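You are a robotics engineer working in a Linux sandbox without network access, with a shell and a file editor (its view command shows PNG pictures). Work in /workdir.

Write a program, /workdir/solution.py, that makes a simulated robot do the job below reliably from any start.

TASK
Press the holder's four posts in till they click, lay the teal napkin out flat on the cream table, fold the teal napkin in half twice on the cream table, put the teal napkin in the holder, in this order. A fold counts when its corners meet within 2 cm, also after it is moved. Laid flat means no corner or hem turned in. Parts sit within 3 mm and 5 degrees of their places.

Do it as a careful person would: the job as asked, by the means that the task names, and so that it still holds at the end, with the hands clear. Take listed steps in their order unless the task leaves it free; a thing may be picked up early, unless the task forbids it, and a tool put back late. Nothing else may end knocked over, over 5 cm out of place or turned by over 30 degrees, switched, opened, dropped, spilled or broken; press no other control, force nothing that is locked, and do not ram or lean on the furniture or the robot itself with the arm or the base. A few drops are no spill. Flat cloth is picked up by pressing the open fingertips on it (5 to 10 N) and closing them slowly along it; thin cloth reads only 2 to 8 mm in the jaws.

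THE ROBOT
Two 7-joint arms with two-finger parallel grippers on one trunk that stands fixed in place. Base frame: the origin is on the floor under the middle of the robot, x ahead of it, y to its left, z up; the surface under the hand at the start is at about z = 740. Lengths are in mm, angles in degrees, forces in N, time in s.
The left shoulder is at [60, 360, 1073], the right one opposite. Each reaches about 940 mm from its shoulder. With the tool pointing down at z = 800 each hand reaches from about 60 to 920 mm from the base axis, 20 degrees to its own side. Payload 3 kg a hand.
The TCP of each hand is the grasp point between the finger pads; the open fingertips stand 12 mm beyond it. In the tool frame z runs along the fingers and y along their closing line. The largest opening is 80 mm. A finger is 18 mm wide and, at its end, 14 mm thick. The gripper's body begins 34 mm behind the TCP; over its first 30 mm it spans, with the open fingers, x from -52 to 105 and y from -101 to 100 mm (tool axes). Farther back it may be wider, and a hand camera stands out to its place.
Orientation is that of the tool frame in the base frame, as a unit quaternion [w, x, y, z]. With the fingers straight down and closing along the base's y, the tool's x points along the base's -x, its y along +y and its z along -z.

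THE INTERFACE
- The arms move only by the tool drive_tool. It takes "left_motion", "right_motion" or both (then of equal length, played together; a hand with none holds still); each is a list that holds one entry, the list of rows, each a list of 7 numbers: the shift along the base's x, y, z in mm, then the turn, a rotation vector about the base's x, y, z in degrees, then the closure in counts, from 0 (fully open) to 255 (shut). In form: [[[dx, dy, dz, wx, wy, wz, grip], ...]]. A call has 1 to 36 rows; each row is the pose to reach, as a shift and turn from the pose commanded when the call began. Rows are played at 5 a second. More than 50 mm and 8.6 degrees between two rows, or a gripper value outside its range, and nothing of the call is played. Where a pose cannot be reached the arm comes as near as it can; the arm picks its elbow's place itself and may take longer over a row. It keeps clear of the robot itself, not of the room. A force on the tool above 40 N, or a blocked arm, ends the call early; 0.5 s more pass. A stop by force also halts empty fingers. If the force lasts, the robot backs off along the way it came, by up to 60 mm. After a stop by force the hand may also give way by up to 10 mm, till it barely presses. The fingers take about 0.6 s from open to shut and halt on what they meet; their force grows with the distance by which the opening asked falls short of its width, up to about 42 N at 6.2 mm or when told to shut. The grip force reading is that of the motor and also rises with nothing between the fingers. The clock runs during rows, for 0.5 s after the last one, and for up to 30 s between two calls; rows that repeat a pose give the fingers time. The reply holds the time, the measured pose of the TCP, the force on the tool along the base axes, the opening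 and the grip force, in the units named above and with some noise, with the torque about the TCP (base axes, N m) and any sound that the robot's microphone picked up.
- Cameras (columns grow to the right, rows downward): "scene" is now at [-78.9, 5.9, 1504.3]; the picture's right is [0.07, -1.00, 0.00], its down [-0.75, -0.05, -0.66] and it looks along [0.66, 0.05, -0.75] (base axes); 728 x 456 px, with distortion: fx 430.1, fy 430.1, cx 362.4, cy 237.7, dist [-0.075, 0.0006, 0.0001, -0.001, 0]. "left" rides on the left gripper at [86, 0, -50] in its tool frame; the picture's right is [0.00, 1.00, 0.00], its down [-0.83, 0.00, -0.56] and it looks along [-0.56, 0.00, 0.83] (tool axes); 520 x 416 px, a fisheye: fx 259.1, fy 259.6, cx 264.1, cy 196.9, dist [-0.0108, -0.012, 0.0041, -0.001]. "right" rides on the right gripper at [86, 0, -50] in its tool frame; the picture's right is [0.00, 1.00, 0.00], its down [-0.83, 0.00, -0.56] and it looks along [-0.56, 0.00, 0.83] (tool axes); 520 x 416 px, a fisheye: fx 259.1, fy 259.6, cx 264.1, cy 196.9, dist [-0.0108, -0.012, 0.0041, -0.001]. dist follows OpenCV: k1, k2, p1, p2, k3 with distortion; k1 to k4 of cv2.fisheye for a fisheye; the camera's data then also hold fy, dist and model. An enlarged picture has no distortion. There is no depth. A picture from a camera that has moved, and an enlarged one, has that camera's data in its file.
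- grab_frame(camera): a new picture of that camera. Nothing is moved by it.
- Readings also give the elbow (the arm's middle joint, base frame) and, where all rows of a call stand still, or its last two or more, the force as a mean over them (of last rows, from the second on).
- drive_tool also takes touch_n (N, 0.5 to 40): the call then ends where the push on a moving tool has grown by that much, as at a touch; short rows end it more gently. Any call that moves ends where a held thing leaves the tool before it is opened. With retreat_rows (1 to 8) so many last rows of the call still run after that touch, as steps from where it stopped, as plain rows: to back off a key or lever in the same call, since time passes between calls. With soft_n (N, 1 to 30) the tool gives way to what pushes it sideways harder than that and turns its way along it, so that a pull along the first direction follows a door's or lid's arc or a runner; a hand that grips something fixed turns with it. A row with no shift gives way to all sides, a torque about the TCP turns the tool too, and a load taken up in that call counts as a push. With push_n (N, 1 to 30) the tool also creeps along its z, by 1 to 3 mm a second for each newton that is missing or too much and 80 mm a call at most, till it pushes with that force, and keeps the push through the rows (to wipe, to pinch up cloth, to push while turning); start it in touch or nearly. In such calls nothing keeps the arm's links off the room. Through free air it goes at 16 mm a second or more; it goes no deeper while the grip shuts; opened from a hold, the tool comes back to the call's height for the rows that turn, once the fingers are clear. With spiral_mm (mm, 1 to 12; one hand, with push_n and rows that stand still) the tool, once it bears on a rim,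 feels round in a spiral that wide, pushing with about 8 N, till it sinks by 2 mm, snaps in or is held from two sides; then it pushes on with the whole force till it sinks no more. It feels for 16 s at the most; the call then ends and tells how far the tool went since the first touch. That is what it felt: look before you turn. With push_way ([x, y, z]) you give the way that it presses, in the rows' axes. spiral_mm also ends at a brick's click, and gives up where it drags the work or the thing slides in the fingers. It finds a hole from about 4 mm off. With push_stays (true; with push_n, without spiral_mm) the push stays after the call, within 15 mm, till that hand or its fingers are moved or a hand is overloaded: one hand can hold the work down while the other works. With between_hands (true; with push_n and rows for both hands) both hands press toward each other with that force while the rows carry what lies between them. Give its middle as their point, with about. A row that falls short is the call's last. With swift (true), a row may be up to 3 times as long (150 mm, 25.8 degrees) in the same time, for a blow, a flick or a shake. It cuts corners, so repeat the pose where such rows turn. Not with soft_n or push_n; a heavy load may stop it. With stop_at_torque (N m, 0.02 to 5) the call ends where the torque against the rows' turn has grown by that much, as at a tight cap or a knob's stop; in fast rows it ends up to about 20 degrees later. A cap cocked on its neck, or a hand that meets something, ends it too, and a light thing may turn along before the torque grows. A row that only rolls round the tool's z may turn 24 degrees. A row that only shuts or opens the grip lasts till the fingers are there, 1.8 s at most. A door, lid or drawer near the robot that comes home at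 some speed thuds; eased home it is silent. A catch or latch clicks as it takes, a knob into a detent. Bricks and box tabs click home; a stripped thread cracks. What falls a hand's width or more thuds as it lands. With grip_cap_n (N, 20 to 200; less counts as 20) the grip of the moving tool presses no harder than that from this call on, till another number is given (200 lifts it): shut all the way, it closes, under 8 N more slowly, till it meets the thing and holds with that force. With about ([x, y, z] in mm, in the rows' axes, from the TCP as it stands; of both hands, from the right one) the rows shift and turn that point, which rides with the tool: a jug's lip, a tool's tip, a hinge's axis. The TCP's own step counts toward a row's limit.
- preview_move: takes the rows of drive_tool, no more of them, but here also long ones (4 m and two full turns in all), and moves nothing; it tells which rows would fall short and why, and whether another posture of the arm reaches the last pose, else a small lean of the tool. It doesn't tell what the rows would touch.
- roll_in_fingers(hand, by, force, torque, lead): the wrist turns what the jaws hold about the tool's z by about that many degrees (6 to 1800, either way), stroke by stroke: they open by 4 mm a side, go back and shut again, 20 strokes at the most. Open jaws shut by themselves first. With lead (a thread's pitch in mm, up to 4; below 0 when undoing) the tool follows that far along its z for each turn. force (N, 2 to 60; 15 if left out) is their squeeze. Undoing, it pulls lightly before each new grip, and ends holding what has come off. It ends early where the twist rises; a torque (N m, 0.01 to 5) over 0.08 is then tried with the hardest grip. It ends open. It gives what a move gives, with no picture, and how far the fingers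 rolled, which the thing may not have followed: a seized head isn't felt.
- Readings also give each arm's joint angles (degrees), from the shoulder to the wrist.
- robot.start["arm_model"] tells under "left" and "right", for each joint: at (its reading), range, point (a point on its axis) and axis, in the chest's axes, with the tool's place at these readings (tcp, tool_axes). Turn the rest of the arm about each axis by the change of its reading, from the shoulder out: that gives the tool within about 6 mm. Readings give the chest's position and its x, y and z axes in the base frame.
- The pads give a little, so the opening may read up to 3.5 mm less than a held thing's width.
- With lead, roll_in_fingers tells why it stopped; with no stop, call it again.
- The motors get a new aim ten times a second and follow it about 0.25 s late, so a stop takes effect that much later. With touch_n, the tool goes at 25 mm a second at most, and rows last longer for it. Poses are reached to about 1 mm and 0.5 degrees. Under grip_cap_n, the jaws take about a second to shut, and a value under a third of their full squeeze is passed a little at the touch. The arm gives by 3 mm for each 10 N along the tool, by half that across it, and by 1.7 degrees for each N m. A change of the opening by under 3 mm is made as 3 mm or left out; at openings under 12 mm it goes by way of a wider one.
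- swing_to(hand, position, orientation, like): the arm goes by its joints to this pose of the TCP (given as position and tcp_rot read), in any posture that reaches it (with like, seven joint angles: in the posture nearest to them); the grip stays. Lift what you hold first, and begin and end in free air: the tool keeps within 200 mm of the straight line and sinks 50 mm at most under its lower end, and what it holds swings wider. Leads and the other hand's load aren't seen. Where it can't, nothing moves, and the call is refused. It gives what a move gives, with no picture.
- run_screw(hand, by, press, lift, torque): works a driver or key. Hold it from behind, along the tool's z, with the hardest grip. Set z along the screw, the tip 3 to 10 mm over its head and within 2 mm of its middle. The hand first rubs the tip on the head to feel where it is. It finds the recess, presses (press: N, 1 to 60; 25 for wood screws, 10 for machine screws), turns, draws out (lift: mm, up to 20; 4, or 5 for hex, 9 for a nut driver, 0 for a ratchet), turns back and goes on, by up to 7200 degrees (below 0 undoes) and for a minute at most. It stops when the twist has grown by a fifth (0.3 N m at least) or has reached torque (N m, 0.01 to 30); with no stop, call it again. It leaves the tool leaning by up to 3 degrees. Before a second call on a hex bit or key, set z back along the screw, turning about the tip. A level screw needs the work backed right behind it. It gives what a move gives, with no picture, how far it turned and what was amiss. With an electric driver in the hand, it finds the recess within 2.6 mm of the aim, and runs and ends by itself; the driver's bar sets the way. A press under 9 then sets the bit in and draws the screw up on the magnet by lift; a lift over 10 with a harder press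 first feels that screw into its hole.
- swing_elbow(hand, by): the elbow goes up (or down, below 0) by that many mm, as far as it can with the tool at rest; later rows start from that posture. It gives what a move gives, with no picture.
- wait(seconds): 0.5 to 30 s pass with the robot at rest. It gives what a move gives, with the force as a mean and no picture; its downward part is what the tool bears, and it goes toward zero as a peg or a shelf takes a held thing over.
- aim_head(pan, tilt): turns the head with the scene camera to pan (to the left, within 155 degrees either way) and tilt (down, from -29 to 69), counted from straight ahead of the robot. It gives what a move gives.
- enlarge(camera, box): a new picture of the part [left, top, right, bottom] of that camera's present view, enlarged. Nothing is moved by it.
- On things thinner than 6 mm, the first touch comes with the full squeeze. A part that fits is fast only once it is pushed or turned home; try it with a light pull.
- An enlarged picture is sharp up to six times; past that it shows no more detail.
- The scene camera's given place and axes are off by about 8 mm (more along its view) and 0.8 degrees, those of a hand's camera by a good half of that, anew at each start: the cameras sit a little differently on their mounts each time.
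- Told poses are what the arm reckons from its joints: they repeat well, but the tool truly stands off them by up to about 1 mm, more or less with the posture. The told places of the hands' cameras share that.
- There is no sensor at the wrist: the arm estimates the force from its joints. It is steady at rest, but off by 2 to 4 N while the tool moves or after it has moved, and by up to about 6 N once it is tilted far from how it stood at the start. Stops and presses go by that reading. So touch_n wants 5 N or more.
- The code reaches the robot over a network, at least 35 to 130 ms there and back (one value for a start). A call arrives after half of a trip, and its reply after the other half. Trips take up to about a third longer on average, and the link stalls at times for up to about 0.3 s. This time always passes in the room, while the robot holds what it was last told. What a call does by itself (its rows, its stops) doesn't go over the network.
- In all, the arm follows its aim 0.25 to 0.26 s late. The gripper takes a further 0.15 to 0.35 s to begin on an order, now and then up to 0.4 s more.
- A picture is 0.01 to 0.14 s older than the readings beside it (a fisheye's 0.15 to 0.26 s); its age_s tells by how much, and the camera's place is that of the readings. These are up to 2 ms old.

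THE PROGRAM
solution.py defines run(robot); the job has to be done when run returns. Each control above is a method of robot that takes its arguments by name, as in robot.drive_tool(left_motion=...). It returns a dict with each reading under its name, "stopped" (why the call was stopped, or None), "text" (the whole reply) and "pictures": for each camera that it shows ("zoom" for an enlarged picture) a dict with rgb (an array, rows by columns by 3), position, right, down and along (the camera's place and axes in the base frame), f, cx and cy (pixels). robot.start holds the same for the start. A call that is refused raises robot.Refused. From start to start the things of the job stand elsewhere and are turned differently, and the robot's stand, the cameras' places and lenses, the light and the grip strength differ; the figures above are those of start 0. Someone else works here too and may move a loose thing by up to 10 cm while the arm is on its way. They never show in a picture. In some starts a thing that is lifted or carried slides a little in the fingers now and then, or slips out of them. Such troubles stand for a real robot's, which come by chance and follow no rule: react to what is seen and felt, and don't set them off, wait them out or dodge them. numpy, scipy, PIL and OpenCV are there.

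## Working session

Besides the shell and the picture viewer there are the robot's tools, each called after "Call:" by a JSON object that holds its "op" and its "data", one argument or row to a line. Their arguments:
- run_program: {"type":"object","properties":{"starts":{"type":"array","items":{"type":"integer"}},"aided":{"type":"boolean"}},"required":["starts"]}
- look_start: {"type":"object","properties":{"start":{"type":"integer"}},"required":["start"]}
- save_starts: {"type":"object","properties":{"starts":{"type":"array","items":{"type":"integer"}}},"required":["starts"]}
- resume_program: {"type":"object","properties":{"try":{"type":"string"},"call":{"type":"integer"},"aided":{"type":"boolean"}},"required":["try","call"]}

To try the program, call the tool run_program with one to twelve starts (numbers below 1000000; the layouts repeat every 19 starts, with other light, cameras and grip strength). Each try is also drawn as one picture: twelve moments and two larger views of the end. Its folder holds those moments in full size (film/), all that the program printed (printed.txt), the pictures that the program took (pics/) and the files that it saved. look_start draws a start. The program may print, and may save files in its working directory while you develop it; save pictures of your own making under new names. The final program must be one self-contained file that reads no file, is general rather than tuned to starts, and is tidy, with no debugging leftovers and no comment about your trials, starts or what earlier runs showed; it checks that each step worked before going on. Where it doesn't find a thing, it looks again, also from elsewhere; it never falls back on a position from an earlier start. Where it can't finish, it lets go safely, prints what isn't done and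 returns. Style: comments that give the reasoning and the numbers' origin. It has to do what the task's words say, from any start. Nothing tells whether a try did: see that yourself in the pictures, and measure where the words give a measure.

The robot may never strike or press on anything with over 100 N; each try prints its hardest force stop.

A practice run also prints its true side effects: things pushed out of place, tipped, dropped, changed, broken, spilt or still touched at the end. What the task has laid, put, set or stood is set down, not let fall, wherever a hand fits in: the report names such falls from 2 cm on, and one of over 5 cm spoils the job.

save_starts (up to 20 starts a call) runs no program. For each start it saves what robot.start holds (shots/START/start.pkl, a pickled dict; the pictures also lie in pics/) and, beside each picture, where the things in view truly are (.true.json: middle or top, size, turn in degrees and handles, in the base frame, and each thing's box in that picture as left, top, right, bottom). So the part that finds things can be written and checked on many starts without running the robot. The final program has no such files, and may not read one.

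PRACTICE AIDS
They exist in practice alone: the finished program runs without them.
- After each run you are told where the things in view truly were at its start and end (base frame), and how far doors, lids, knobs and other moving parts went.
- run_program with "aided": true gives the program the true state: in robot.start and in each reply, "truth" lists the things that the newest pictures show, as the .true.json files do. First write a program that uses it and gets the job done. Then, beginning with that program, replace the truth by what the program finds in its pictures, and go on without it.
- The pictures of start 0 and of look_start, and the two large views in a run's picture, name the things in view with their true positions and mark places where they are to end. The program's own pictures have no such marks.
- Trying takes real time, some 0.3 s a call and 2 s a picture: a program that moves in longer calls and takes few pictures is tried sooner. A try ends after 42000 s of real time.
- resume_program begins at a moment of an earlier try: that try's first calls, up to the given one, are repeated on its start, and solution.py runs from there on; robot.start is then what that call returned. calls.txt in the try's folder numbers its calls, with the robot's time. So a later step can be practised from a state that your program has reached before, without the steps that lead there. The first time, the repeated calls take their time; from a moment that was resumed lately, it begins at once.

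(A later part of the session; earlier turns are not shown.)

View /workdir/v/a1.png

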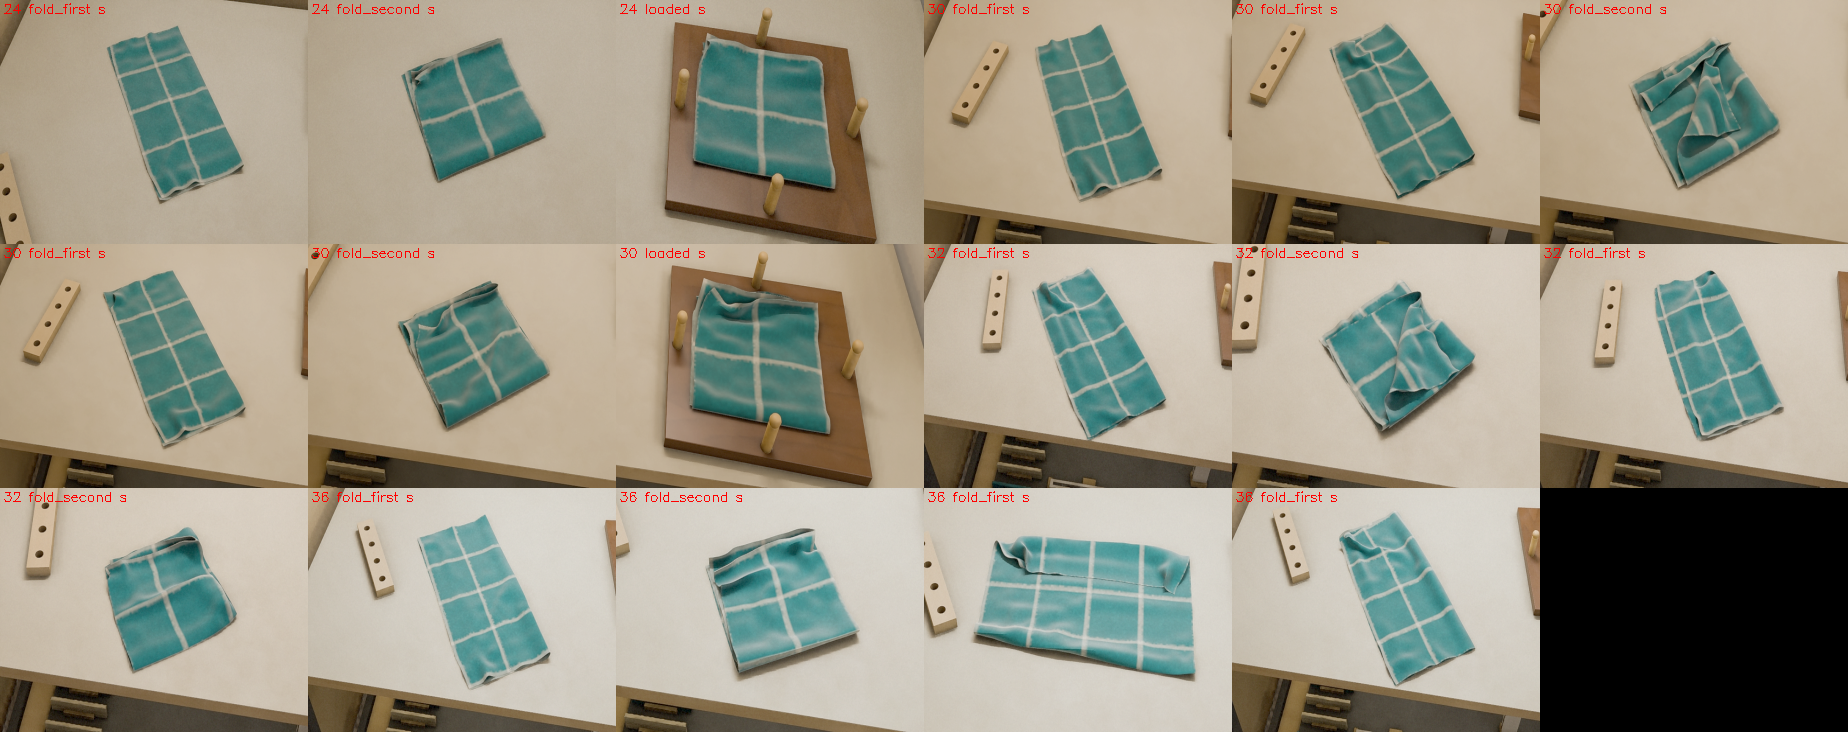

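```bash
cd /workdir; wc -l src/*.py; cat src/a_core.py
```

```text
   386 src/a_core.py
   296 src/b_vision.py
    63 src/base0.py
    20 src/build.py
   302 src/c_room.py
   464 src/d_posts.py
    34 src/dev.py
   177 src/e_shape.py
   327 src/f_cloth.py
   424 src/g_napkin.py
    19 src/h_main.py
    13 src/layouts.py
    28 src/sheet.py
    26 src/x1.py
    31 src/x2.py
     8 src/x3.py
    24 src/x4.py
     0 src/z0.py
    15 src/z1.py
    24 src/z10.py
    17 src/z11.py
     8 src/z12.py
     5 src/z13.py
     3 src/z14.py
    36 src/z15.py
    29 src/z16.py
    10 src/z17.py
     3 src/z18.py
     4 src/z19.py
    93 src/z2.py
    27 src/z20.py
    55 src/z21.py
   110 src/z22.py
    61 src/z23.py
    66 src/z24.py
    73 src/z25.py
    66 src/z26.py
    65 src/z27.py
    18 src/z28.py
    59 src/z29.py
    74 src/z3.py
    76 src/z30.py
    33 src/z31.py
    45 src/z32.py
    72 src/z33.py
    75 src/z34.py
    99 src/z35.py
   111 src/z36.py
    28 src/z37.py
    40 src/z38.py
   122 src/z39.py
    47 src/z4.py
     7 src/z40.py
    15 src/z41.py
    16 src/z42.py
    17 src/z43.py
    12 src/z44.py
    21 src/z45.py
    63 src/z5.py
    53 src/z6.py
    45 src/z6h.py
    55 src/z7.py
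     3 src/z8.py
    19 src/z9.py
    14 src/zcom.py
    46 src/zdev.py
  4697 total
import contextlib
import functools
import itertools
import math

import cv2
import numpy as np
from scipy import ndimage, optimize, stats
from scipy.spatial.transform import Rotation
import time, pickle, json  # DEV
np.set_printoptions(precision=1, suppress=True, linewidth=200)  # DEV
def log(*a): open("log.txt", "a").write(" ".join(str(x) for x in a) + "\n")  # DEV

# Lengths are in mm, angles in degrees, forces in N; places are in the base frame.

# ---- The robot, from its description ----
HANDS = ("left", "right")
OTHER = {"left": "right", "right": "left"}
SIDE = {"left": 1.0, "right": -1.0}
SHOULDER = {"left": np.array([60.0, 360.0, 1073.0]), "right": np.array([60.0, -360.0, 1073.0])}
DOWN = np.diag([-1.0, 1.0, -1.0])   # fingers down, hand camera toward the robot
UP = np.array([0.0, 0.0, 1.0])
FULL_OPEN = 80.0
TIP = 12.0                          # the fingertips stand this far beyond the TCP
FINGER = (18.0, 14.0)               # a fingertip's width and thickness
WRIST_BACK, WRIST_OFF = 207.0, 88.0  # the wrist's middle from the TCP (arm model)
UPPER_ARM, FOREARM = 327.0, 393.0   # (arm model)
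ELBOW_MAX_Y = 388.0                 # the elbow bulges by 95 mm, and the wall on the left may stand at 515
ARM_MAX, ARM_MIN = 690.0, 245.0     # shoulder to wrist: 719 stretched, 225 folded, less a margin
ROLL_RANGE = {"left": (-195.0, 105.0), "right": (-105.0, 195.0)}  # last joint, less 14 degrees
MAX_ROWS = 36

TABLE_Z = 740.0


class Trouble(Exception):
    """A step has failed in a way that trying again does not mend."""


# ---- Geometry ----

def unit(v):
    v = np.asarray(v, float)
    return v / max(np.linalg.norm(v), 1e-9)


def heading(deg):
    """The level unit vector at that angle from the base's x."""
    return np.array([math.cos(math.radians(deg)), math.sin(math.radians(deg))])


def angle_of(v):
    return math.degrees(math.atan2(v[1], v[0]))


def wrap(deg, period=360.0):
    return (deg + period / 2) % period - period / 2


def left_of(v):
    return np.array([-v[1], v[0]])


def at(xy, z):
    return np.array([xy[0], xy[1], z], float)


def dist(a, b):
    return float(np.linalg.norm(np.asarray(a, float) - np.asarray(b, float)))


def placed(points, pose):
    """Points of a thing's own plane in the base frame; its pose is (x, y, angle)."""
    u = heading(pose[2])
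    return np.asarray(pose[:2]) + np.asarray(points, float) @ np.array([u, left_of(u)])


def own_places(points, pose):
    """The other way round: places of the base frame in a thing's own plane."""
    return placed(np.asarray(points)[..., :2] - pose[:2], (0, 0, -pose[2]))


def rectangle(length, width):
    return np.array([[-1, -1], [1, -1], [1, 1], [-1, 1]]) * [length / 2, width / 2]


class Pose:
    """A tool pose: the TCP, a yaw about the vertical and a lean.

    At yaw 0 the hand camera looks along +x and the jaws close along y. The
    lean is a level vector: the fingers point that way by its length in degrees.
    Blending these numbers never winds the wrist the long way round.
    """

    def __init__(self, p, yaw=0.0, lean=(0.0, 0.0)):
        self.p, self.yaw, self.lean = np.array(p, float), float(yaw), np.array(lean, float)

    @property
    def rot(self):
        swing, turn = (cv2.Rodrigues(np.radians(v))[0] for v in ([self.lean[1], -self.lean[0], 0], [0, 0, self.yaw]))
        return swing @ turn @ DOWN

    def moved(self, shift):
        return Pose(self.p + shift, self.yaw, self.lean)

    @property
    def tilt(self):
        return float(self.lean @ heading(self.yaw))

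    def at_height(self, z):
        return Pose(at(self.p, z), self.yaw, self.lean)

    def blend(self, other, t):
        return Pose(self.p + t * (other.p - self.p), self.yaw + t * (other.yaw - self.yaw),
                    self.lean + t * (other.lean - self.lean))
    def __repr__(self): return f"<{self.p} yaw {self.yaw:.0f} lean {self.lean}>"  # DEV


def tilted(p, yaw, tilt):
    """A pose tilted about the jaws' closing line, so both fingertips stay level; above 0 the camera dips."""
    return Pose(p, yaw, tilt * heading(yaw))


def dip(tilt):
    """How far under the TCP a tilted finger's lowest edge lies."""
    return TIP * math.cos(math.radians(tilt)) + FINGER[0] / 2 * math.sin(math.radians(abs(tilt)))


def bearing(hand, p):
    """The direction from that hand's shoulder to a place."""
    return angle_of(np.asarray(p)[:2] - SHOULDER[hand][:2])


def wrist_of(hand, pose):
    z = pose.rot[:, 2]
    flange = pose.p - WRIST_BACK * z
    # The wrist's middle lies beside the tool's axis, toward the forearm, which comes from above.
    back = SHOULDER[hand] + 150.0 * UP - flange
    return flange + WRIST_OFF * unit(back - (back @ z) * z)


def elbow_of(hand, wrist):
    """The elbow stands in the arm's upright plane; a hand drawn in sends it back and outward."""
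    arm = wrist - SHOULDER[hand]
    length = np.linalg.norm(arm)
    rise = math.asin(arm[2] / length) + math.acos((UPPER_ARM ** 2 + length ** 2 - FOREARM ** 2) / (2 * UPPER_ARM * length))
    return SHOULDER[hand] + UPPER_ARM * at(math.cos(rise) * unit(arm[:2]), math.sin(rise))


def reaches(hand, pose, spare=0.0):
    """Whether the arm gets there with its last joint in range and its elbow off the wall on the left."""
    wrist, (low, high) = wrist_of(hand, pose), ROLL_RANGE[hand]
    if not (ARM_MIN + spare <= dist(wrist, SHOULDER[hand]) <= ARM_MAX - spare and low <= pose.yaw - bearing(hand, pose.p) <= high):
        return False
    # With the hand high and drawn in, the arm also swivels its elbow outward, by up to 50 mm.
    return hand == "right" or (elbow_of(hand, wrist)[1] < max(ELBOW_MAX_Y, wrist[1])
                               and dist(pose.p[:2], SHOULDER[hand][:2]) > np.interp(pose.p[2], (880, 900, 1000), (0, 300, 365)))


def wrist_bend(hand, pose):
    """The angle between forearm and fingers at a pose within reach."""
    wrist = wrist_of(hand, pose)
    return math.degrees(math.acos(unit(wrist - elbow_of(hand, wrist)) @ pose.rot[:, 2]))


# ---- Cameras ----

class View:
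    """A picture with its camera's place, corrected by a mount error (turn, shift in its axes)."""

    def __init__(self, picture, error=np.zeros(6)):
        self.picture, self.rgb = picture, picture["rgb"]
        told = np.array([picture["right"], picture["down"], picture["along"]], float).T
        told = Rotation.from_matrix(told).as_matrix()
        self.axes = told @ Rotation.from_rotvec(error[:3], degrees=True).as_matrix()
        self.eye = np.asarray(picture["position"], float) + told @ error[3:]
        self.focal = np.array([picture["f"], picture.get("fy", picture["f"])])
        self.middle = np.array([picture["cx"], picture["cy"]])
        self.size = np.array(self.rgb.shape[1::-1])

    def project(self, points):
        """The pixels of points (any shape ending in 3)."""
        c = (np.asarray(points, float) - self.eye) @ self.axes
        k, model = self.picture.get("dist"), self.picture.get("model")
        if model == "fisheye":
            r = np.maximum(np.hypot(c[..., 0], c[..., 1]), 1e-9)
            t = np.arctan2(r, c[..., 2])
            bent = t * (1 + k[0] * t ** 2 + k[1] * t ** 4 + k[2] * t ** 6 + k[3] * t ** 8)
            xy = c[..., :2] * (np.where(t < 1.5, bent, 9.0) / r)[..., None]
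        else:
            xy = c[..., :2] / np.maximum(c[..., 2:], 1.0)
            if model == "radial":
                x, y = np.clip(xy[..., 0], -1.5, 1.5), np.clip(xy[..., 1], -1.5, 1.5)
                r2 = x * x + y * y
                gain = 1 + k[0] * r2 + k[1] * r2 ** 2 + k[4] * r2 ** 3
                xy = np.stack([x * gain + 2 * k[2] * x * y + k[3] * (r2 + 2 * x * x),
                               y * gain + k[2] * (r2 + 2 * y * y) + 2 * k[3] * x * y], -1)
        return xy * self.focal + self.middle

    def rays(self, pixels):
        """Unit directions in the base frame through pixels (n by 2)."""
        xy = (np.asarray(pixels, float).reshape(-1, 1, 2) - self.middle) / self.focal
        k, model = self.picture.get("dist"), self.picture.get("model")
        if model == "fisheye":
            xy = cv2.fisheye.undistortPoints(xy, np.eye(3), np.asarray(k, float))
        elif model == "radial":
            xy = cv2.undistortPoints(xy, np.eye(3), np.asarray(k, float))
        d = np.c_[xy.reshape(-1, 2), np.ones(len(xy))] @ self.axes.T
        return d / np.linalg.norm(d, axis=1, keepdims=True)

    def on_level(self, pixels, z):
        """Where the rays through pixels meet the level plane at height z (n by 2)."""
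        d = self.rays(pixels)
        return (self.eye + d * ((z - self.eye[2]) / np.minimum(d[:, 2], -1e-3))[:, None])[:, :2]

    def sample(self, points, image=None):
        """The picture's values at points (rows by columns by 3); 0 outside the picture."""
        uv = self.project(points).astype(np.float32)
        return cv2.remap(self.rgb if image is None else image, uv[..., 0], uv[..., 1], cv2.INTER_LINEAR)


class Chart:
    """A level map seen from above, with x up and y to the left, `step` mm to a cell."""

    def __init__(self, centre, half, step):
        self.step = step
        self.origin = np.asarray(centre[:2], float) + half
        self.shape = tuple(np.round(np.ones(2) * 2 * half / step).astype(int) + 1)

    def places(self, cells):
        return self.origin - np.asarray(cells, float)[..., ::-1] * self.step

    def cells(self, places):
        """(column, row) of places."""
        return ((self.origin - np.asarray(places, float)[..., :2]) / self.step)[..., ::-1]

    def grid(self, z):
        rows, cols = np.indices(self.shape)
        return np.dstack([self.places(np.dstack([cols, rows])), np.full(self.shape, float(z))])

    def mask(self, polygon):
        out = np.zeros(self.shape, np.uint8)
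        cv2.fillPoly(out, [np.round(self.cells(polygon) * 16).astype(np.int32)], 1, shift=4)
        return out > 0


# ---- The robot's calls ----

class Rig:
    """Keeps the latest readings and turns poses into rows."""

    def __init__(self, robot):
        self.robot = robot
        self.now = dict(robot.start)
        self.opening = {h: self.width(h) if self.width(h) > 16 else 0.0 for h in HANDS}
        self.mount = {c: np.zeros(6) for c in ("scene",) + HANDS}
        self.clicks = 0

    def note(self, reply):
        self.now.update(reply)
        self.clicks += "snap" in str(reply.get("heard"))
        if reply.get("heard"): log("      heard", reply["heard"], self.now["time_s"])  # DEV
        if self.now["left_elbow"][1] > 410: log("      ELBOW", self.now["left_elbow"], self.pose("left"), self.now["left_joint angles"])  # DEV
        return reply

    def width(self, hand):
        return self.now[hand + "_width"]

    def force(self, hand):
        return np.array(self.now[hand + "_wrist_force"], float)

    def rot(self, hand):
        w, x, y, z = self.now[hand + "_tcp_rot"]
        return Rotation.from_quat([x, y, z, w]).as_matrix()

    def pose(self, hand):
        rot, p = self.rot(hand), self.now[hand + "_position"]
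        z = rot[:, 2]
        lean = unit(z[:2]) * math.degrees(math.acos(np.clip(-z[2], -1, 1)))
        yaw = angle_of((Pose(p, 0.0, lean).rot @ DOWN).T @ -rot[:, 0])
        middle = bearing(hand, p) + np.mean(ROLL_RANGE[hand])
        return Pose(p, middle + wrap(yaw - middle), lean)

    @staticmethod
    def rows(start, steps):
        """The rows for [(pose, opening), ...] from a start; their turns run on past half a turn."""
        rows, last = [], np.zeros(3)
        for pose, opening in steps:
            turn = Rotation.from_matrix(pose.rot @ start.rot.T).as_rotvec(degrees=True)
            last = min(turn, turn - 360 * unit(turn), key=lambda option: dist(option, last))
            rows.append([*map(float, pose.p - start.p), *map(float, last),
                         int(np.clip(round(255 * (1 - opening / FULL_OPEN)), 0, 255))])
        return rows

    def can_follow(self, way):
        """Whether the robot's own preview finds a list of {hand: pose} within reach and clear of itself."""
        motions = {hand + "_motion": [self.rows(self.pose(hand), [(poses[hand], 0) for poses in way])]
                   for hand in way[0]}
        try:
            text = self.robot.preview_move(**motions)["text"]
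        except self.robot.Refused:
            log("      preview refused")  # DEV
            return False
        if "fall short" in text: log("      preview", text.replace("\n", " | ")[:200])  # DEV
        return "fall short" not in text

    def play(self, steps, **options):
        """Plays {hand: [(pose, opening), ...]}; a stop ends it."""
        starts = {hand: self.pose(hand) for hand in steps}
        for first in range(0, len(next(iter(steps.values()))), MAX_ROWS):
            motions = {}
            for hand in steps:
                part = steps[hand][first:first + MAX_ROWS]
                motions[hand + "_motion"] = [self.rows(starts[hand], part)]
                starts[hand], self.opening[hand] = part[-1]
            reply = self.note(self.robot.drive_tool(**motions, **options))
            if reply["stopped"]:
                log("      stop:", reply["stopped"][:110], {h: self.pose(h) for h in steps})  # DEV
                break
        return reply

    def follow(self, ways, speed=200.0, opening=None, rest=0, **options):
        """Takes the hands through {hand: [poses]} together, starting and ending gently."""
        ways = {h: [self.pose(h)] + list(w) for h, w in ways.items()}
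        legs = len(next(iter(ways.values()))) - 1
        # Each leg's length in rows: five rows a second, at most 45 mm and 7.5 degrees a row.
        spans = [max(max(dist(w[i].p, w[i + 1].p) / min(speed / 5, 45.0),
                         math.hypot(w[i + 1].yaw - w[i].yaw, dist(w[i].lean, w[i + 1].lean)) / 7.0, 1e-3)
                     for w in ways.values()) for i in range(legs)]
        marks = np.r_[0.0, np.cumsum(spans)]
        count = math.ceil(marks[-1]) + (1 if marks[-1] > 1.5 else 0)
        steps = np.ones(count)
        steps[[0, -1]] = 0.5
        times = np.interp(np.cumsum(steps) / steps.sum() * marks[-1], marks, np.arange(legs + 1))
        rows = {}
        for hand, way in ways.items():
            gap = self.opening[hand] if opening is None else opening
            poses = [way[min(int(t), legs - 1)].blend(way[min(int(t), legs - 1) + 1], t - min(int(t), legs - 1))
                     for t in times]
            rows[hand] = [(pose, gap) for pose in poses + poses[-1:] * rest]
        return self.play(rows, **options)

    def go(self, goals, **options):
        return self.follow({h: [pose] for h, pose in goals.items()}, **options)

    def set_jaws(self, hands, opening, rows=1, rest=2, **options):
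        """Takes the jaws to that opening in so many rows, with the hands at rest."""
        return self.play({h: [(self.pose(h), w) for w in [*np.linspace(self.opening[h], opening, rows + 1)[1:]] + [opening] * rest]
                          for h in hands}, **options)

    def swing(self, hand, pose, joints):
        """Goes to a pose by the joints, to the posture nearest to those angles; by rows if that is refused."""
        x, y, z, w = map(float, Rotation.from_matrix(pose.rot).as_quat())
        try:
            self.note(self.robot.swing_to(hand=hand, position=pose.p.tolist(), orientation=[w, x, y, z],
                                          like=[float(angle) for angle in joints]))
        except self.robot.Refused:
            log("      swing refused")  # DEV
            self.go({hand: pose})

    def raise_elbow(self, hand):
        """Brings an elbow that has dodged outward back over its arm, if it can, with the tool at rest."""
        with contextlib.suppress(self.robot.Refused):
            self.note(self.robot.swing_elbow(hand=hand, by=80.0))

    def wait(self, seconds):
        return self.note(self.robot.wait(seconds=seconds))

    def look(self, camera):
        picture = self.note(self.robot.grab_frame(camera=camera))["pictures"][camera]
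        return View(picture, self.mount[camera])

    def enlarge(self, view, points):
        """The part of the head's present view that holds these points, enlarged."""
        pixels = view.project(points)
        box = np.r_[np.maximum(pixels.min(0), 0), np.minimum(pixels.max(0), view.size - 1)]
        reply = self.note(self.robot.enlarge(camera="scene", box=[int(v) for v in box]))
        return View(reply["pictures"]["zoom"], self.mount["scene"])
# DEV<


def devtruth(rig, name):
    t = rig.now.get("truth") or []
    t = t["things"] if isinstance(t, dict) else t
    return [(x.get("centre"), x.get("tilt"), x.get("yaw")) if "own_corners" not in x else (np.array(x["own_corners"]).astype(int).tolist(), x["lies_open"], x["top_z"]) for x in t if x["name"] == name]
# DEV>
```

```bash
cd /workdir; cat src/f_cloth.py
```

```text
# ---- Handling cloth ----

PINCH_JAWS = 44.0           # narrower jaws raise no ridge in a cloth this stiff
PINCH_PUSH = 7.0            # the task gives 5 to 10 N
HEM_INSET, HEM_FOOT = 4.0, 11.0     # a hem is held so far in from it, with so much beyond the outer finger
EDGE_INSET = {"left": 27.0, "right": 17.0}     # from an edge's ends; the corners are at the left one
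EDGE_JAWS = {2: 52.0, 4: 66.0}      # by the number of layers; a shorter span would not buckle
LAYER = 0.67                # the cloth's thickness
HOLDING = 0.9               # one layer reads about 1.8 in the jaws, empty ones up to 0.7
TOUCH_Z = TABLE_Z + TIP     # the TCP with the fingertips on the table
OVER_POSTS = 835.0          # the TCP with the fingertips 10 mm over a post
# A brush, as (way out from a corner's tip, fingertips over the table): low to draw out a ruck,
# then higher to turn a standing flap of 16 mm over by its tip, and down on that flap.
BRUSH = ((-52, 4.5), (-26, 4.5), (-12, 9), (6, 9), (6, 1.5))


class Pinch:
    """Where open jaws come down on the cloth, and the angle across which they close, give or take `slack`.

    The hand shifts by `sweep` as they close; at half the jaws' width one finger stands still and the other rakes.
    If that one is on the bare table, `step` is the thickness of the cloth under the first.
    """

    def __init__(self, place, angle, jaws=PINCH_JAWS, sweep=(0.0, 0.0), slack=0, step=0.0, tilts=(0, 6, -6, 12, -15, 22, -28)):
        self.place, self.angle, self.jaws, self.slack = np.array(place), angle, jaws, slack
        self.sweep, self.step, self.tilts = np.array(sweep), step, tilts

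    def roll(self, opening):
        """The lean that keeps both fingertips down at that opening."""
        return math.degrees(self.step / (max(opening, 12.0) + FINGER[1])) * unit(self.sweep)


def hem_pinch(corner, inward, along):
    """Rakes a single corner along its hem, so that no more than a short foot is left beyond the fingers."""
    return Pinch(corner + HEM_INSET * inward + (PINCH_JAWS / 2 + HEM_FOOT) * along, angle_of(inward),
                 sweep=PINCH_JAWS / 2 * along)


def edge_pinch(corner, inward, along, layers):
    """Pushes the edge of several layers up against a finger that pins them; a pinch on top would take only one."""
    jaws, inset = EDGE_JAWS[layers], EDGE_INSET["left" if along[1] < 0 else "right"]
    return Pinch(corner + (jaws / 2 - 6) * inward + inset * along, angle_of(along), jaws, jaws / 2 * inward,
                 step=LAYER * layers, tilts=range(-5, 21, 5))


class Hold:
    """The hands that hold the cloth, moving as one body; its angle is square to the line between them."""

    def __init__(self, poses, angle=0.0):
        places = [poses[hand].p[:2] for hand in HANDS if hand in poses]
        self.middle, self.gap = np.mean(places, 0), dist(places[0], places[-1])
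        self.angle = wrap(angle_of(places[0] - places[-1]) - 90) if len(poses) == 2 else angle
        self.yaws = {hand: pose.yaw - self.angle for hand, pose in poses.items()}
        # Hands that stand close keep their lean along that line, which holds their wrists apart.
        self.splays = {hand: pose.lean @ heading(self.angle + 90) if 0 < self.gap < 220 else 0.0 for hand, pose in poses.items()}

    def poses(self, middle, z, angle):
        """The hands' poses there, leaning along that angle as little as their reach allows; or None."""
        ahead = heading(angle)
        places = {hand: middle + SIDE[hand] * self.gap / 2 * left_of(ahead) for hand in self.yaws}
        # Where a wrist runs out of turn, it twists the cloth a little.
        yaws = {hand: np.clip(np.clip(yaw + angle, *(bearing(hand, places[hand]) + 0.99 * np.array(ROLL_RANGE[hand]))),
                              yaw + angle - 20, yaw + angle + 20) for hand, yaw in self.yaws.items()}
        for lean in (0, 8, -8, 16, -16, 24, -24, 32, 40, 48, 56):
            poses = {hand: Pose(at(places[hand], z), yaws[hand], lean * ahead + self.splays[hand] * left_of(ahead))
                     for hand in places}
            if all(reaches(hand, pose) for hand, pose in poses.items()):
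                return poses
        return None

    def lift_way(self, middle, z, angle):
        """Up by 200 mm at the most, and on in an even turn to that place."""
        low = min(z, TOUCH_Z + 200)
        return [self.poses(self.middle + t * (middle - self.middle), low + t * (z - low),
                           self.angle + t * (angle - self.angle)) for t in np.linspace(0, 1, 5)]


def shifted(poses, shifts):
    """The hands' poses, each shifted level. Hands that stand close keep their gap, or the arms would dodge each other."""
    hold = Hold(poses)
    if 0 < hold.gap < 175:
        line = left_of(heading(hold.angle))
        mean = np.mean([shift @ line for shift in shifts.values()])
        shifts = {hand: shift + (mean - shift @ line) * line for hand, shift in shifts.items()}
    return {hand: pose.moved(at(shifts[hand], 0)) for hand, pose in poses.items()}


class Hands:
    """Pinches, carries and lets go of the napkin."""

    def __init__(self, room):
        self.room, self.rig = room, room.rig
        self.pinches = {}
        self.raked = {}     # to which side of its heading each hand has raked: 1, -1, or 0 for a plain pinch

    # -- planning --

    @staticmethod
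    def apart(poses):
        """Whether the hands' bodies keep 8 mm between them, and the wrists as much as the robot wants."""
        if len(poses) == 2 and dist(*(pose.p - 150 * pose.rot[:, 2] for pose in poses)) < 180:
            return False
        body = np.vstack([np.reshape(np.meshgrid(*map(np.linspace, low, high, (4, 9, 3))), (3, -1)).T
                          for low, high in HAND_BOXES])
        return all(np.linalg.norm(own - np.clip(own, low, high), axis=1).min() > 8
                   for own in ((one.p + body @ one.rot.T - other.p) @ other.rot for one, other in itertools.permutations(poses, 2))
                   for low, high in HAND_BOXES)

    def stances(self, hand, pinch):
        """(cost, pose) of the best ways in which a hand can make that pinch."""
        out = []
        for turn in range(-pinch.slack, pinch.slack + 1, 30):
            for half in range(-2, 3):
                yaw = wrap(pinch.angle, 180) + turn + 180 * half
                poses = (tilted(at(pinch.place, self.room.level_at(pinch.place) + dip(tilt)), yaw, tilt)
                         for tilt in pinch.tilts)
                # With the wrist nearly straight the arm misjudges its push, by as much as 60 N.
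                poses = (pose for pose in poses if self.room.clear(hand, pose, pinch.jaws)
                         and wrist_bend(hand, pose) > (24 if pinch.slack else 18))
                out += [(0.3 * abs(turn) + abs(pose.tilt) ** 1.1 + 0.1 * abs(yaw - bearing(hand, pinch.place))
                         + 20 * (wrist_bend(hand, pose) < 24), pose)
                        for pose in itertools.islice(poses, 1 if pinch.slack else None)]
        return sorted(out, key=lambda option: option[0])[:7 if pinch.slack else None]

    def approach(self, poses):
        """The way to over those poses; the wrists do their turning while the hands are still far apart."""
        def between(hand, along, turned):
            start, end = self.rig.pose(hand), poses[hand].at_height(TRAVEL_Z + 30)
            turn = start.blend(end, turned)
            return Pose(start.blend(end, along).p, turn.yaw, turn.lean)

        return [{hand: between(hand, *shares) for hand in poses} for shares in ((0.3, 0.5), (0.6, 1), (1, 1))]

    def plan(self, pinches, route):
        """The best poses for {hand: pinch} from which `route` finds the hold a clear way; or None."""
        options = itertools.product(*(self.stances(hand, pinch) for hand, pinch in pinches.items()))
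        previews = 0
        for option in sorted(options, key=lambda option: sum(cost for cost, _ in option)):
            poses = {hand: pose for hand, (_, pose) in zip(pinches, option)}
            way = self.apart(list(poses.values())) and route(Hold(poses))
            if way and all(way) and all(self.room.clear(hand, pose, 0.0) for stop in way for hand, pose in stop.items()):
                if self.rig.can_follow(self.approach(poses) + [poses] + way):
                    return poses
                previews += 1
                if previews == 3:
                    break
        return None

    # -- moving --

    def holds(self, hand):
        return self.rig.width(hand) > HOLDING

    def poses(self, hands=None):
        return {hand: self.rig.pose(hand) for hand in hands or self.pinches}

    def shift(self, by, hands=None, **options):
        return self.rig.go({hand: pose.moved(by) for hand, pose in self.poses(hands).items()}, **options)

    def hover(self, pinches, poses):
        """Takes the open hands to over their poses; False if they didn't get there."""
        self.pinches = pinches
        jaws = max(pinch.jaws for pinch in pinches.values())
        way = self.approach(poses)
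        self.rig.follow({h: [stop[h] for stop in way] + [pose.at_height(TRAVEL_Z)] for h, pose in poses.items()},
                        speed=225, opening=jaws, rest=1)
        for hand in poses:
            self.room.mind_elbow(hand)
        return all(dist(self.rig.pose(h).p, pose.at_height(TRAVEL_Z).p) < 8 for h, pose in poses.items())

    def descend(self, poses, jaws=None):
        """Comes down to those poses; from a post's height on by touch, since things may have been moved."""
        self.rig.go({h: pose.at_height(max(min(self.rig.pose(h).p[2], OVER_POSTS), pose.p[2] + 20)) for h, pose in poses.items()},
                    speed=150, opening=jaws)
        self.rig.go(poses, speed=40, touch_n=12)

    def press(self, force, hands):
        """Lets the hands creep down till they push with that force."""
        for _ in range(5):
            self.rig.play({h: [(self.rig.pose(h), self.rig.opening[h])] * 5 for h in hands}, push_n=force, push_way=STRAIGHT_DOWN)
            if min(self.rig.force(hand)[2] for hand in hands) > 0.7 * force:
                break

    def work_jaws(self, opening, shifts, push=0.0):
        """Takes the jaws evenly to an opening while each hand of {hand: shift} shifts level, with that push if any.

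        A fingertip that moves on the bare table may judder, which reads as a push and ends the call; then it goes on.
        """
        starts, done = {hand: self.rig.opening[hand] for hand in shifts}, dict.fromkeys(shifts, 0.0)

        def row(hand, pose, t):
            gaps = [starts[hand] + share * (opening - starts[hand]) for share in (done[hand], t)]
            roll = self.pinches[hand].roll(min(gaps)) - self.pinches[hand].roll(gaps[0])
            return Pose(pose.p + at((t - done[hand]) * shifts[hand], 0), pose.yaw, pose.lean + roll), gaps[1]

        for _ in range(5):
            rows = max(2, round(10 * (1 - min(done.values()))))
            steps = {h: [row(h, pose, t) for t in [*np.linspace(done[h], 1, rows + 1)[1:], 1, 1]]
                     for h, pose in self.poses(shifts).items()}
            if not self.rig.play(steps, **(dict(push_n=push, push_way=STRAIGHT_DOWN) if push else {}))["stopped"]:
                break
            for hand in shifts:
                done[hand] = np.clip((self.rig.width(hand) - starts[hand]) / (opening - starts[hand]), 0, 1)
                self.rig.opening[hand] = self.rig.width(hand) if self.rig.width(hand) > 12 else opening
            if push:
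                self.press(push, shifts)

    def pinch(self, poses, jaws=None):
        """From above, presses the fingers on the cloth, closes them and lifts a little; True if all hold."""
        pinches = {hand: self.pinches[hand] for hand in poses}
        self.raked.update({h: round(unit(pinches[h].sweep) @ heading(pose.yaw + 90)) for h, pose in poses.items()})
        self.descend({h: Pose(pose.p + 10 * UP, pose.yaw, pose.lean + pinches[h].roll(pinches[h].jaws))
                      for h, pose in poses.items()}, jaws)
        l0 = [self.rig.pose(h).lean for h in poses]  # DEV
        self.press(PINCH_PUSH, poses)
        off = [np.r_[self.rig.pose(h).p[2] - poses[h].p[2], self.rig.pose(h).lean - l] for h, l in zip(poses, l0)]; f = [self.rig.force(h)[2] for h in poses]  # DEV
        self.work_jaws(0.0, {h: pinch.sweep for h, pinch in pinches.items()}, PINCH_PUSH)
        self.rig.go({h: Pose(self.rig.pose(h).p + 20 * UP, pose.yaw, pose.lean) for h, pose in poses.items()}, speed=60)
        log("  pinch", *poses.values(), "off", *off, "F", np.array(f), "w", [self.rig.width(h) for h in poses], "t", self.rig.now["time_s"])  # DEV
        return all(map(self.holds, poses))

    def carry(self, way, speed, rest=1):
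        """Takes the hands through a list of {hand: pose}; True if they get to its end and still hold.

        A call ends early where a hand loses its hold or an elbow has to dodge, so it goes on from there.
        """
        way = list(filter(None, way))
        for _ in range(4):
            way = [self.poses()] + way
            reply = self.rig.follow({h: [poses[h] for poses in way[1:]] for h in self.pinches}, speed, rest=rest)
            now = self.poses()
            if all(dist(now[h].p, way[-1][h].p) < 8 for h in now):
                return all(map(self.holds, now))
            log("  short", now, [l for l in reply["text"].splitlines() if "out of reach" in l])  # DEV
            if "blocked" in str(reply["stopped"]):
                self.rig.raise_elbow("left")
            elif max(np.linalg.norm(self.rig.force(hand)) for hand in now) > 25:
                break
            detours = [sum(dist(a[h].p, now[h].p) + dist(now[h].p, b[h].p) - dist(a[h].p, b[h].p) for h in now)
                       for a, b in zip(way, way[1:])]
            way = way[int(np.argmin(detours)) + 1:]
        return False

    def draw_taut(self, most, ease):
        """Parts the hands slowly till the cloth pulls, and eases off, or till they are `most` apart."""
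        hold = Hold(self.poses())

        def part(by, **options):
            way = at(left_of(heading(hold.angle)) * by / 2, 0)
            return self.rig.go({h: pose.moved(SIDE[h] * way) for h, pose in self.poses().items()}, **options)

        if len(self.pinches) == 2 and hold.gap < most and part(most - hold.gap, speed=14, touch_n=6)["stopped"]:
            f = [self.rig.force(h)[1] for h in HANDS]  # DEV
            part(-ease, speed=40)
            log("  taut", round(hold.gap), round(Hold(self.poses()).gap), np.array(f), np.array([self.rig.force(h)[1] for h in HANDS]))  # DEV

    def set_down(self):
        """Where a carry has ended early, takes the cloth down to the middle of the lane."""
        if any(self.holds(h) and pose.p[2] > self.room.level_at(pose.p) + TIP + 40 for h, pose in self.poses().items()):
            hold = Hold(self.poses())
            log("  set down", self.poses())  # DEV
            high = max(TRAVEL_Z, *(pose.p[2] for pose in self.poses().values()))
            spot = np.array([self.room.table[0] - 20, self.room.lane])
            self.carry([hold.poses(hold.middle, high, hold.angle), hold.poses(spot - [60, 0], high, hold.angle / 2),
                        hold.poses(spot, OVER_POSTS, 0)], 120)
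            if all(pose.p[2] < OVER_POSTS + 10 for pose in self.poses().values()):
                self.descend({h: pose.at_height(TOUCH_Z + 14) for h, pose in self.poses().items()})

    def rise(self):
        self.shift(40 * UP, speed=70)
        self.rig.go({h: pose.at_height(max(pose.p[2], TRAVEL_Z + 55)) for h, pose in self.poses().items()})

    def let_go(self, way=-1):
        """Opens the jaws and rises. After a rake the finger that stood still does so again; with `way` 1, the other."""
        self.set_down()
        jaws = min(FULL_OPEN, 14 + max(pinch.jaws for pinch in self.pinches.values()))
        self.work_jaws(jaws, {h: way * self.raked[h] * jaws / 2 * heading(pose.yaw + 90) for h, pose in self.poses().items()})
        self.rise()

    def iron_out(self):
        """From 30 mm up, lays a held hem down and draws its corners out under the outer fingers.

        The hands come down inward, so the feet beyond the fingers trail and cannot tuck under.
        """
        line = left_of(heading(Hold(self.poses()).angle))
        self.rig.go({h: Pose(at(pose.p[:2] - SIDE[h] * 12 * line, TOUCH_Z + 6), pose.yaw, pose.lean)
                     for h, pose in self.poses().items()}, speed=40)
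        self.press(4.0, HANDS)
        probe(self, "down")  # DEV
        jaws = PINCH_JAWS + HEM_FOOT + 3
        self.work_jaws(jaws, {h: SIDE[h] * (12 + jaws / 2) * line for h in HANDS}, 4.0)
        self.rise()

    def heap_aside(self, outline, avoid):
        """Lifts the napkin by a pinch near its middle, but off the places to avoid, and heaps it on open table."""
        spot = self.room.open_spot(130.0)

        def route(hold):
            return [hold.poses(place, TOUCH_Z + z, 0) for place, z in
                    ((hold.middle, 150), (hold.middle, 350), (spot - [50, 0], 350), (spot, 150), (spot + [40, 0], 25))]

        places = [place for place in Chart(outline.middle, 120.0, 20.0).grid(0)[..., :2].reshape(-1, 2)
                  if outline.depth(place) > 20 and all(dist(place, other) > 45 for other in avoid)]
        for place, hand in itertools.product(sorted(places, key=lambda place: dist(place, outline.middle)), HANDS):
            pinches = {hand: Pinch(place, 0, 56.0, slack=90)}
            poses = self.plan(pinches, route)
            if poses:
                if self.hover(pinches, poses) and self.pinch(poses):
                    self.carry(route(Hold(self.poses())), 120)
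                return self.let_go()

    def stroke(self, place, out):
        """(hand, poses) of a brush outward over a corner, begun with the camera over that corner; or None."""
        strokes = []
        for hand, tilt, turn in itertools.product(HANDS, (0, 12, -15, -28), range(-180, 181, 30)):
            way = [tilted(at(place + step * out, TABLE_Z + dip(tilt) + gap), bearing(hand, place) + turn, tilt)
                   for step, gap in BRUSH]
            if all(self.room.clear(hand, pose, 0.0) for pose in (way[0], way[-1])) and reaches(hand, way[0].at_height(TRAVEL_Z + 55)):
                cost = abs(tilt) + 15 * heading(way[0].yaw) @ out + 0.05 * abs(turn) - 10 * SIDE[hand] * out[1]
                strokes.append((cost, hand, way))
        return min(strokes, key=lambda stroke: stroke[0])[1:] if strokes else None

    def brush(self, hand, way):
        """Makes that stroke with shut fingers, and rests on the corner, since a crease gives slowly."""
        self.descend({hand: way[0]}, 0.0)
        self.rig.follow({hand: way[1:]}, speed=25, rest=8, touch_n=12)
        self.shift(25 * UP, [hand], speed=80)
```

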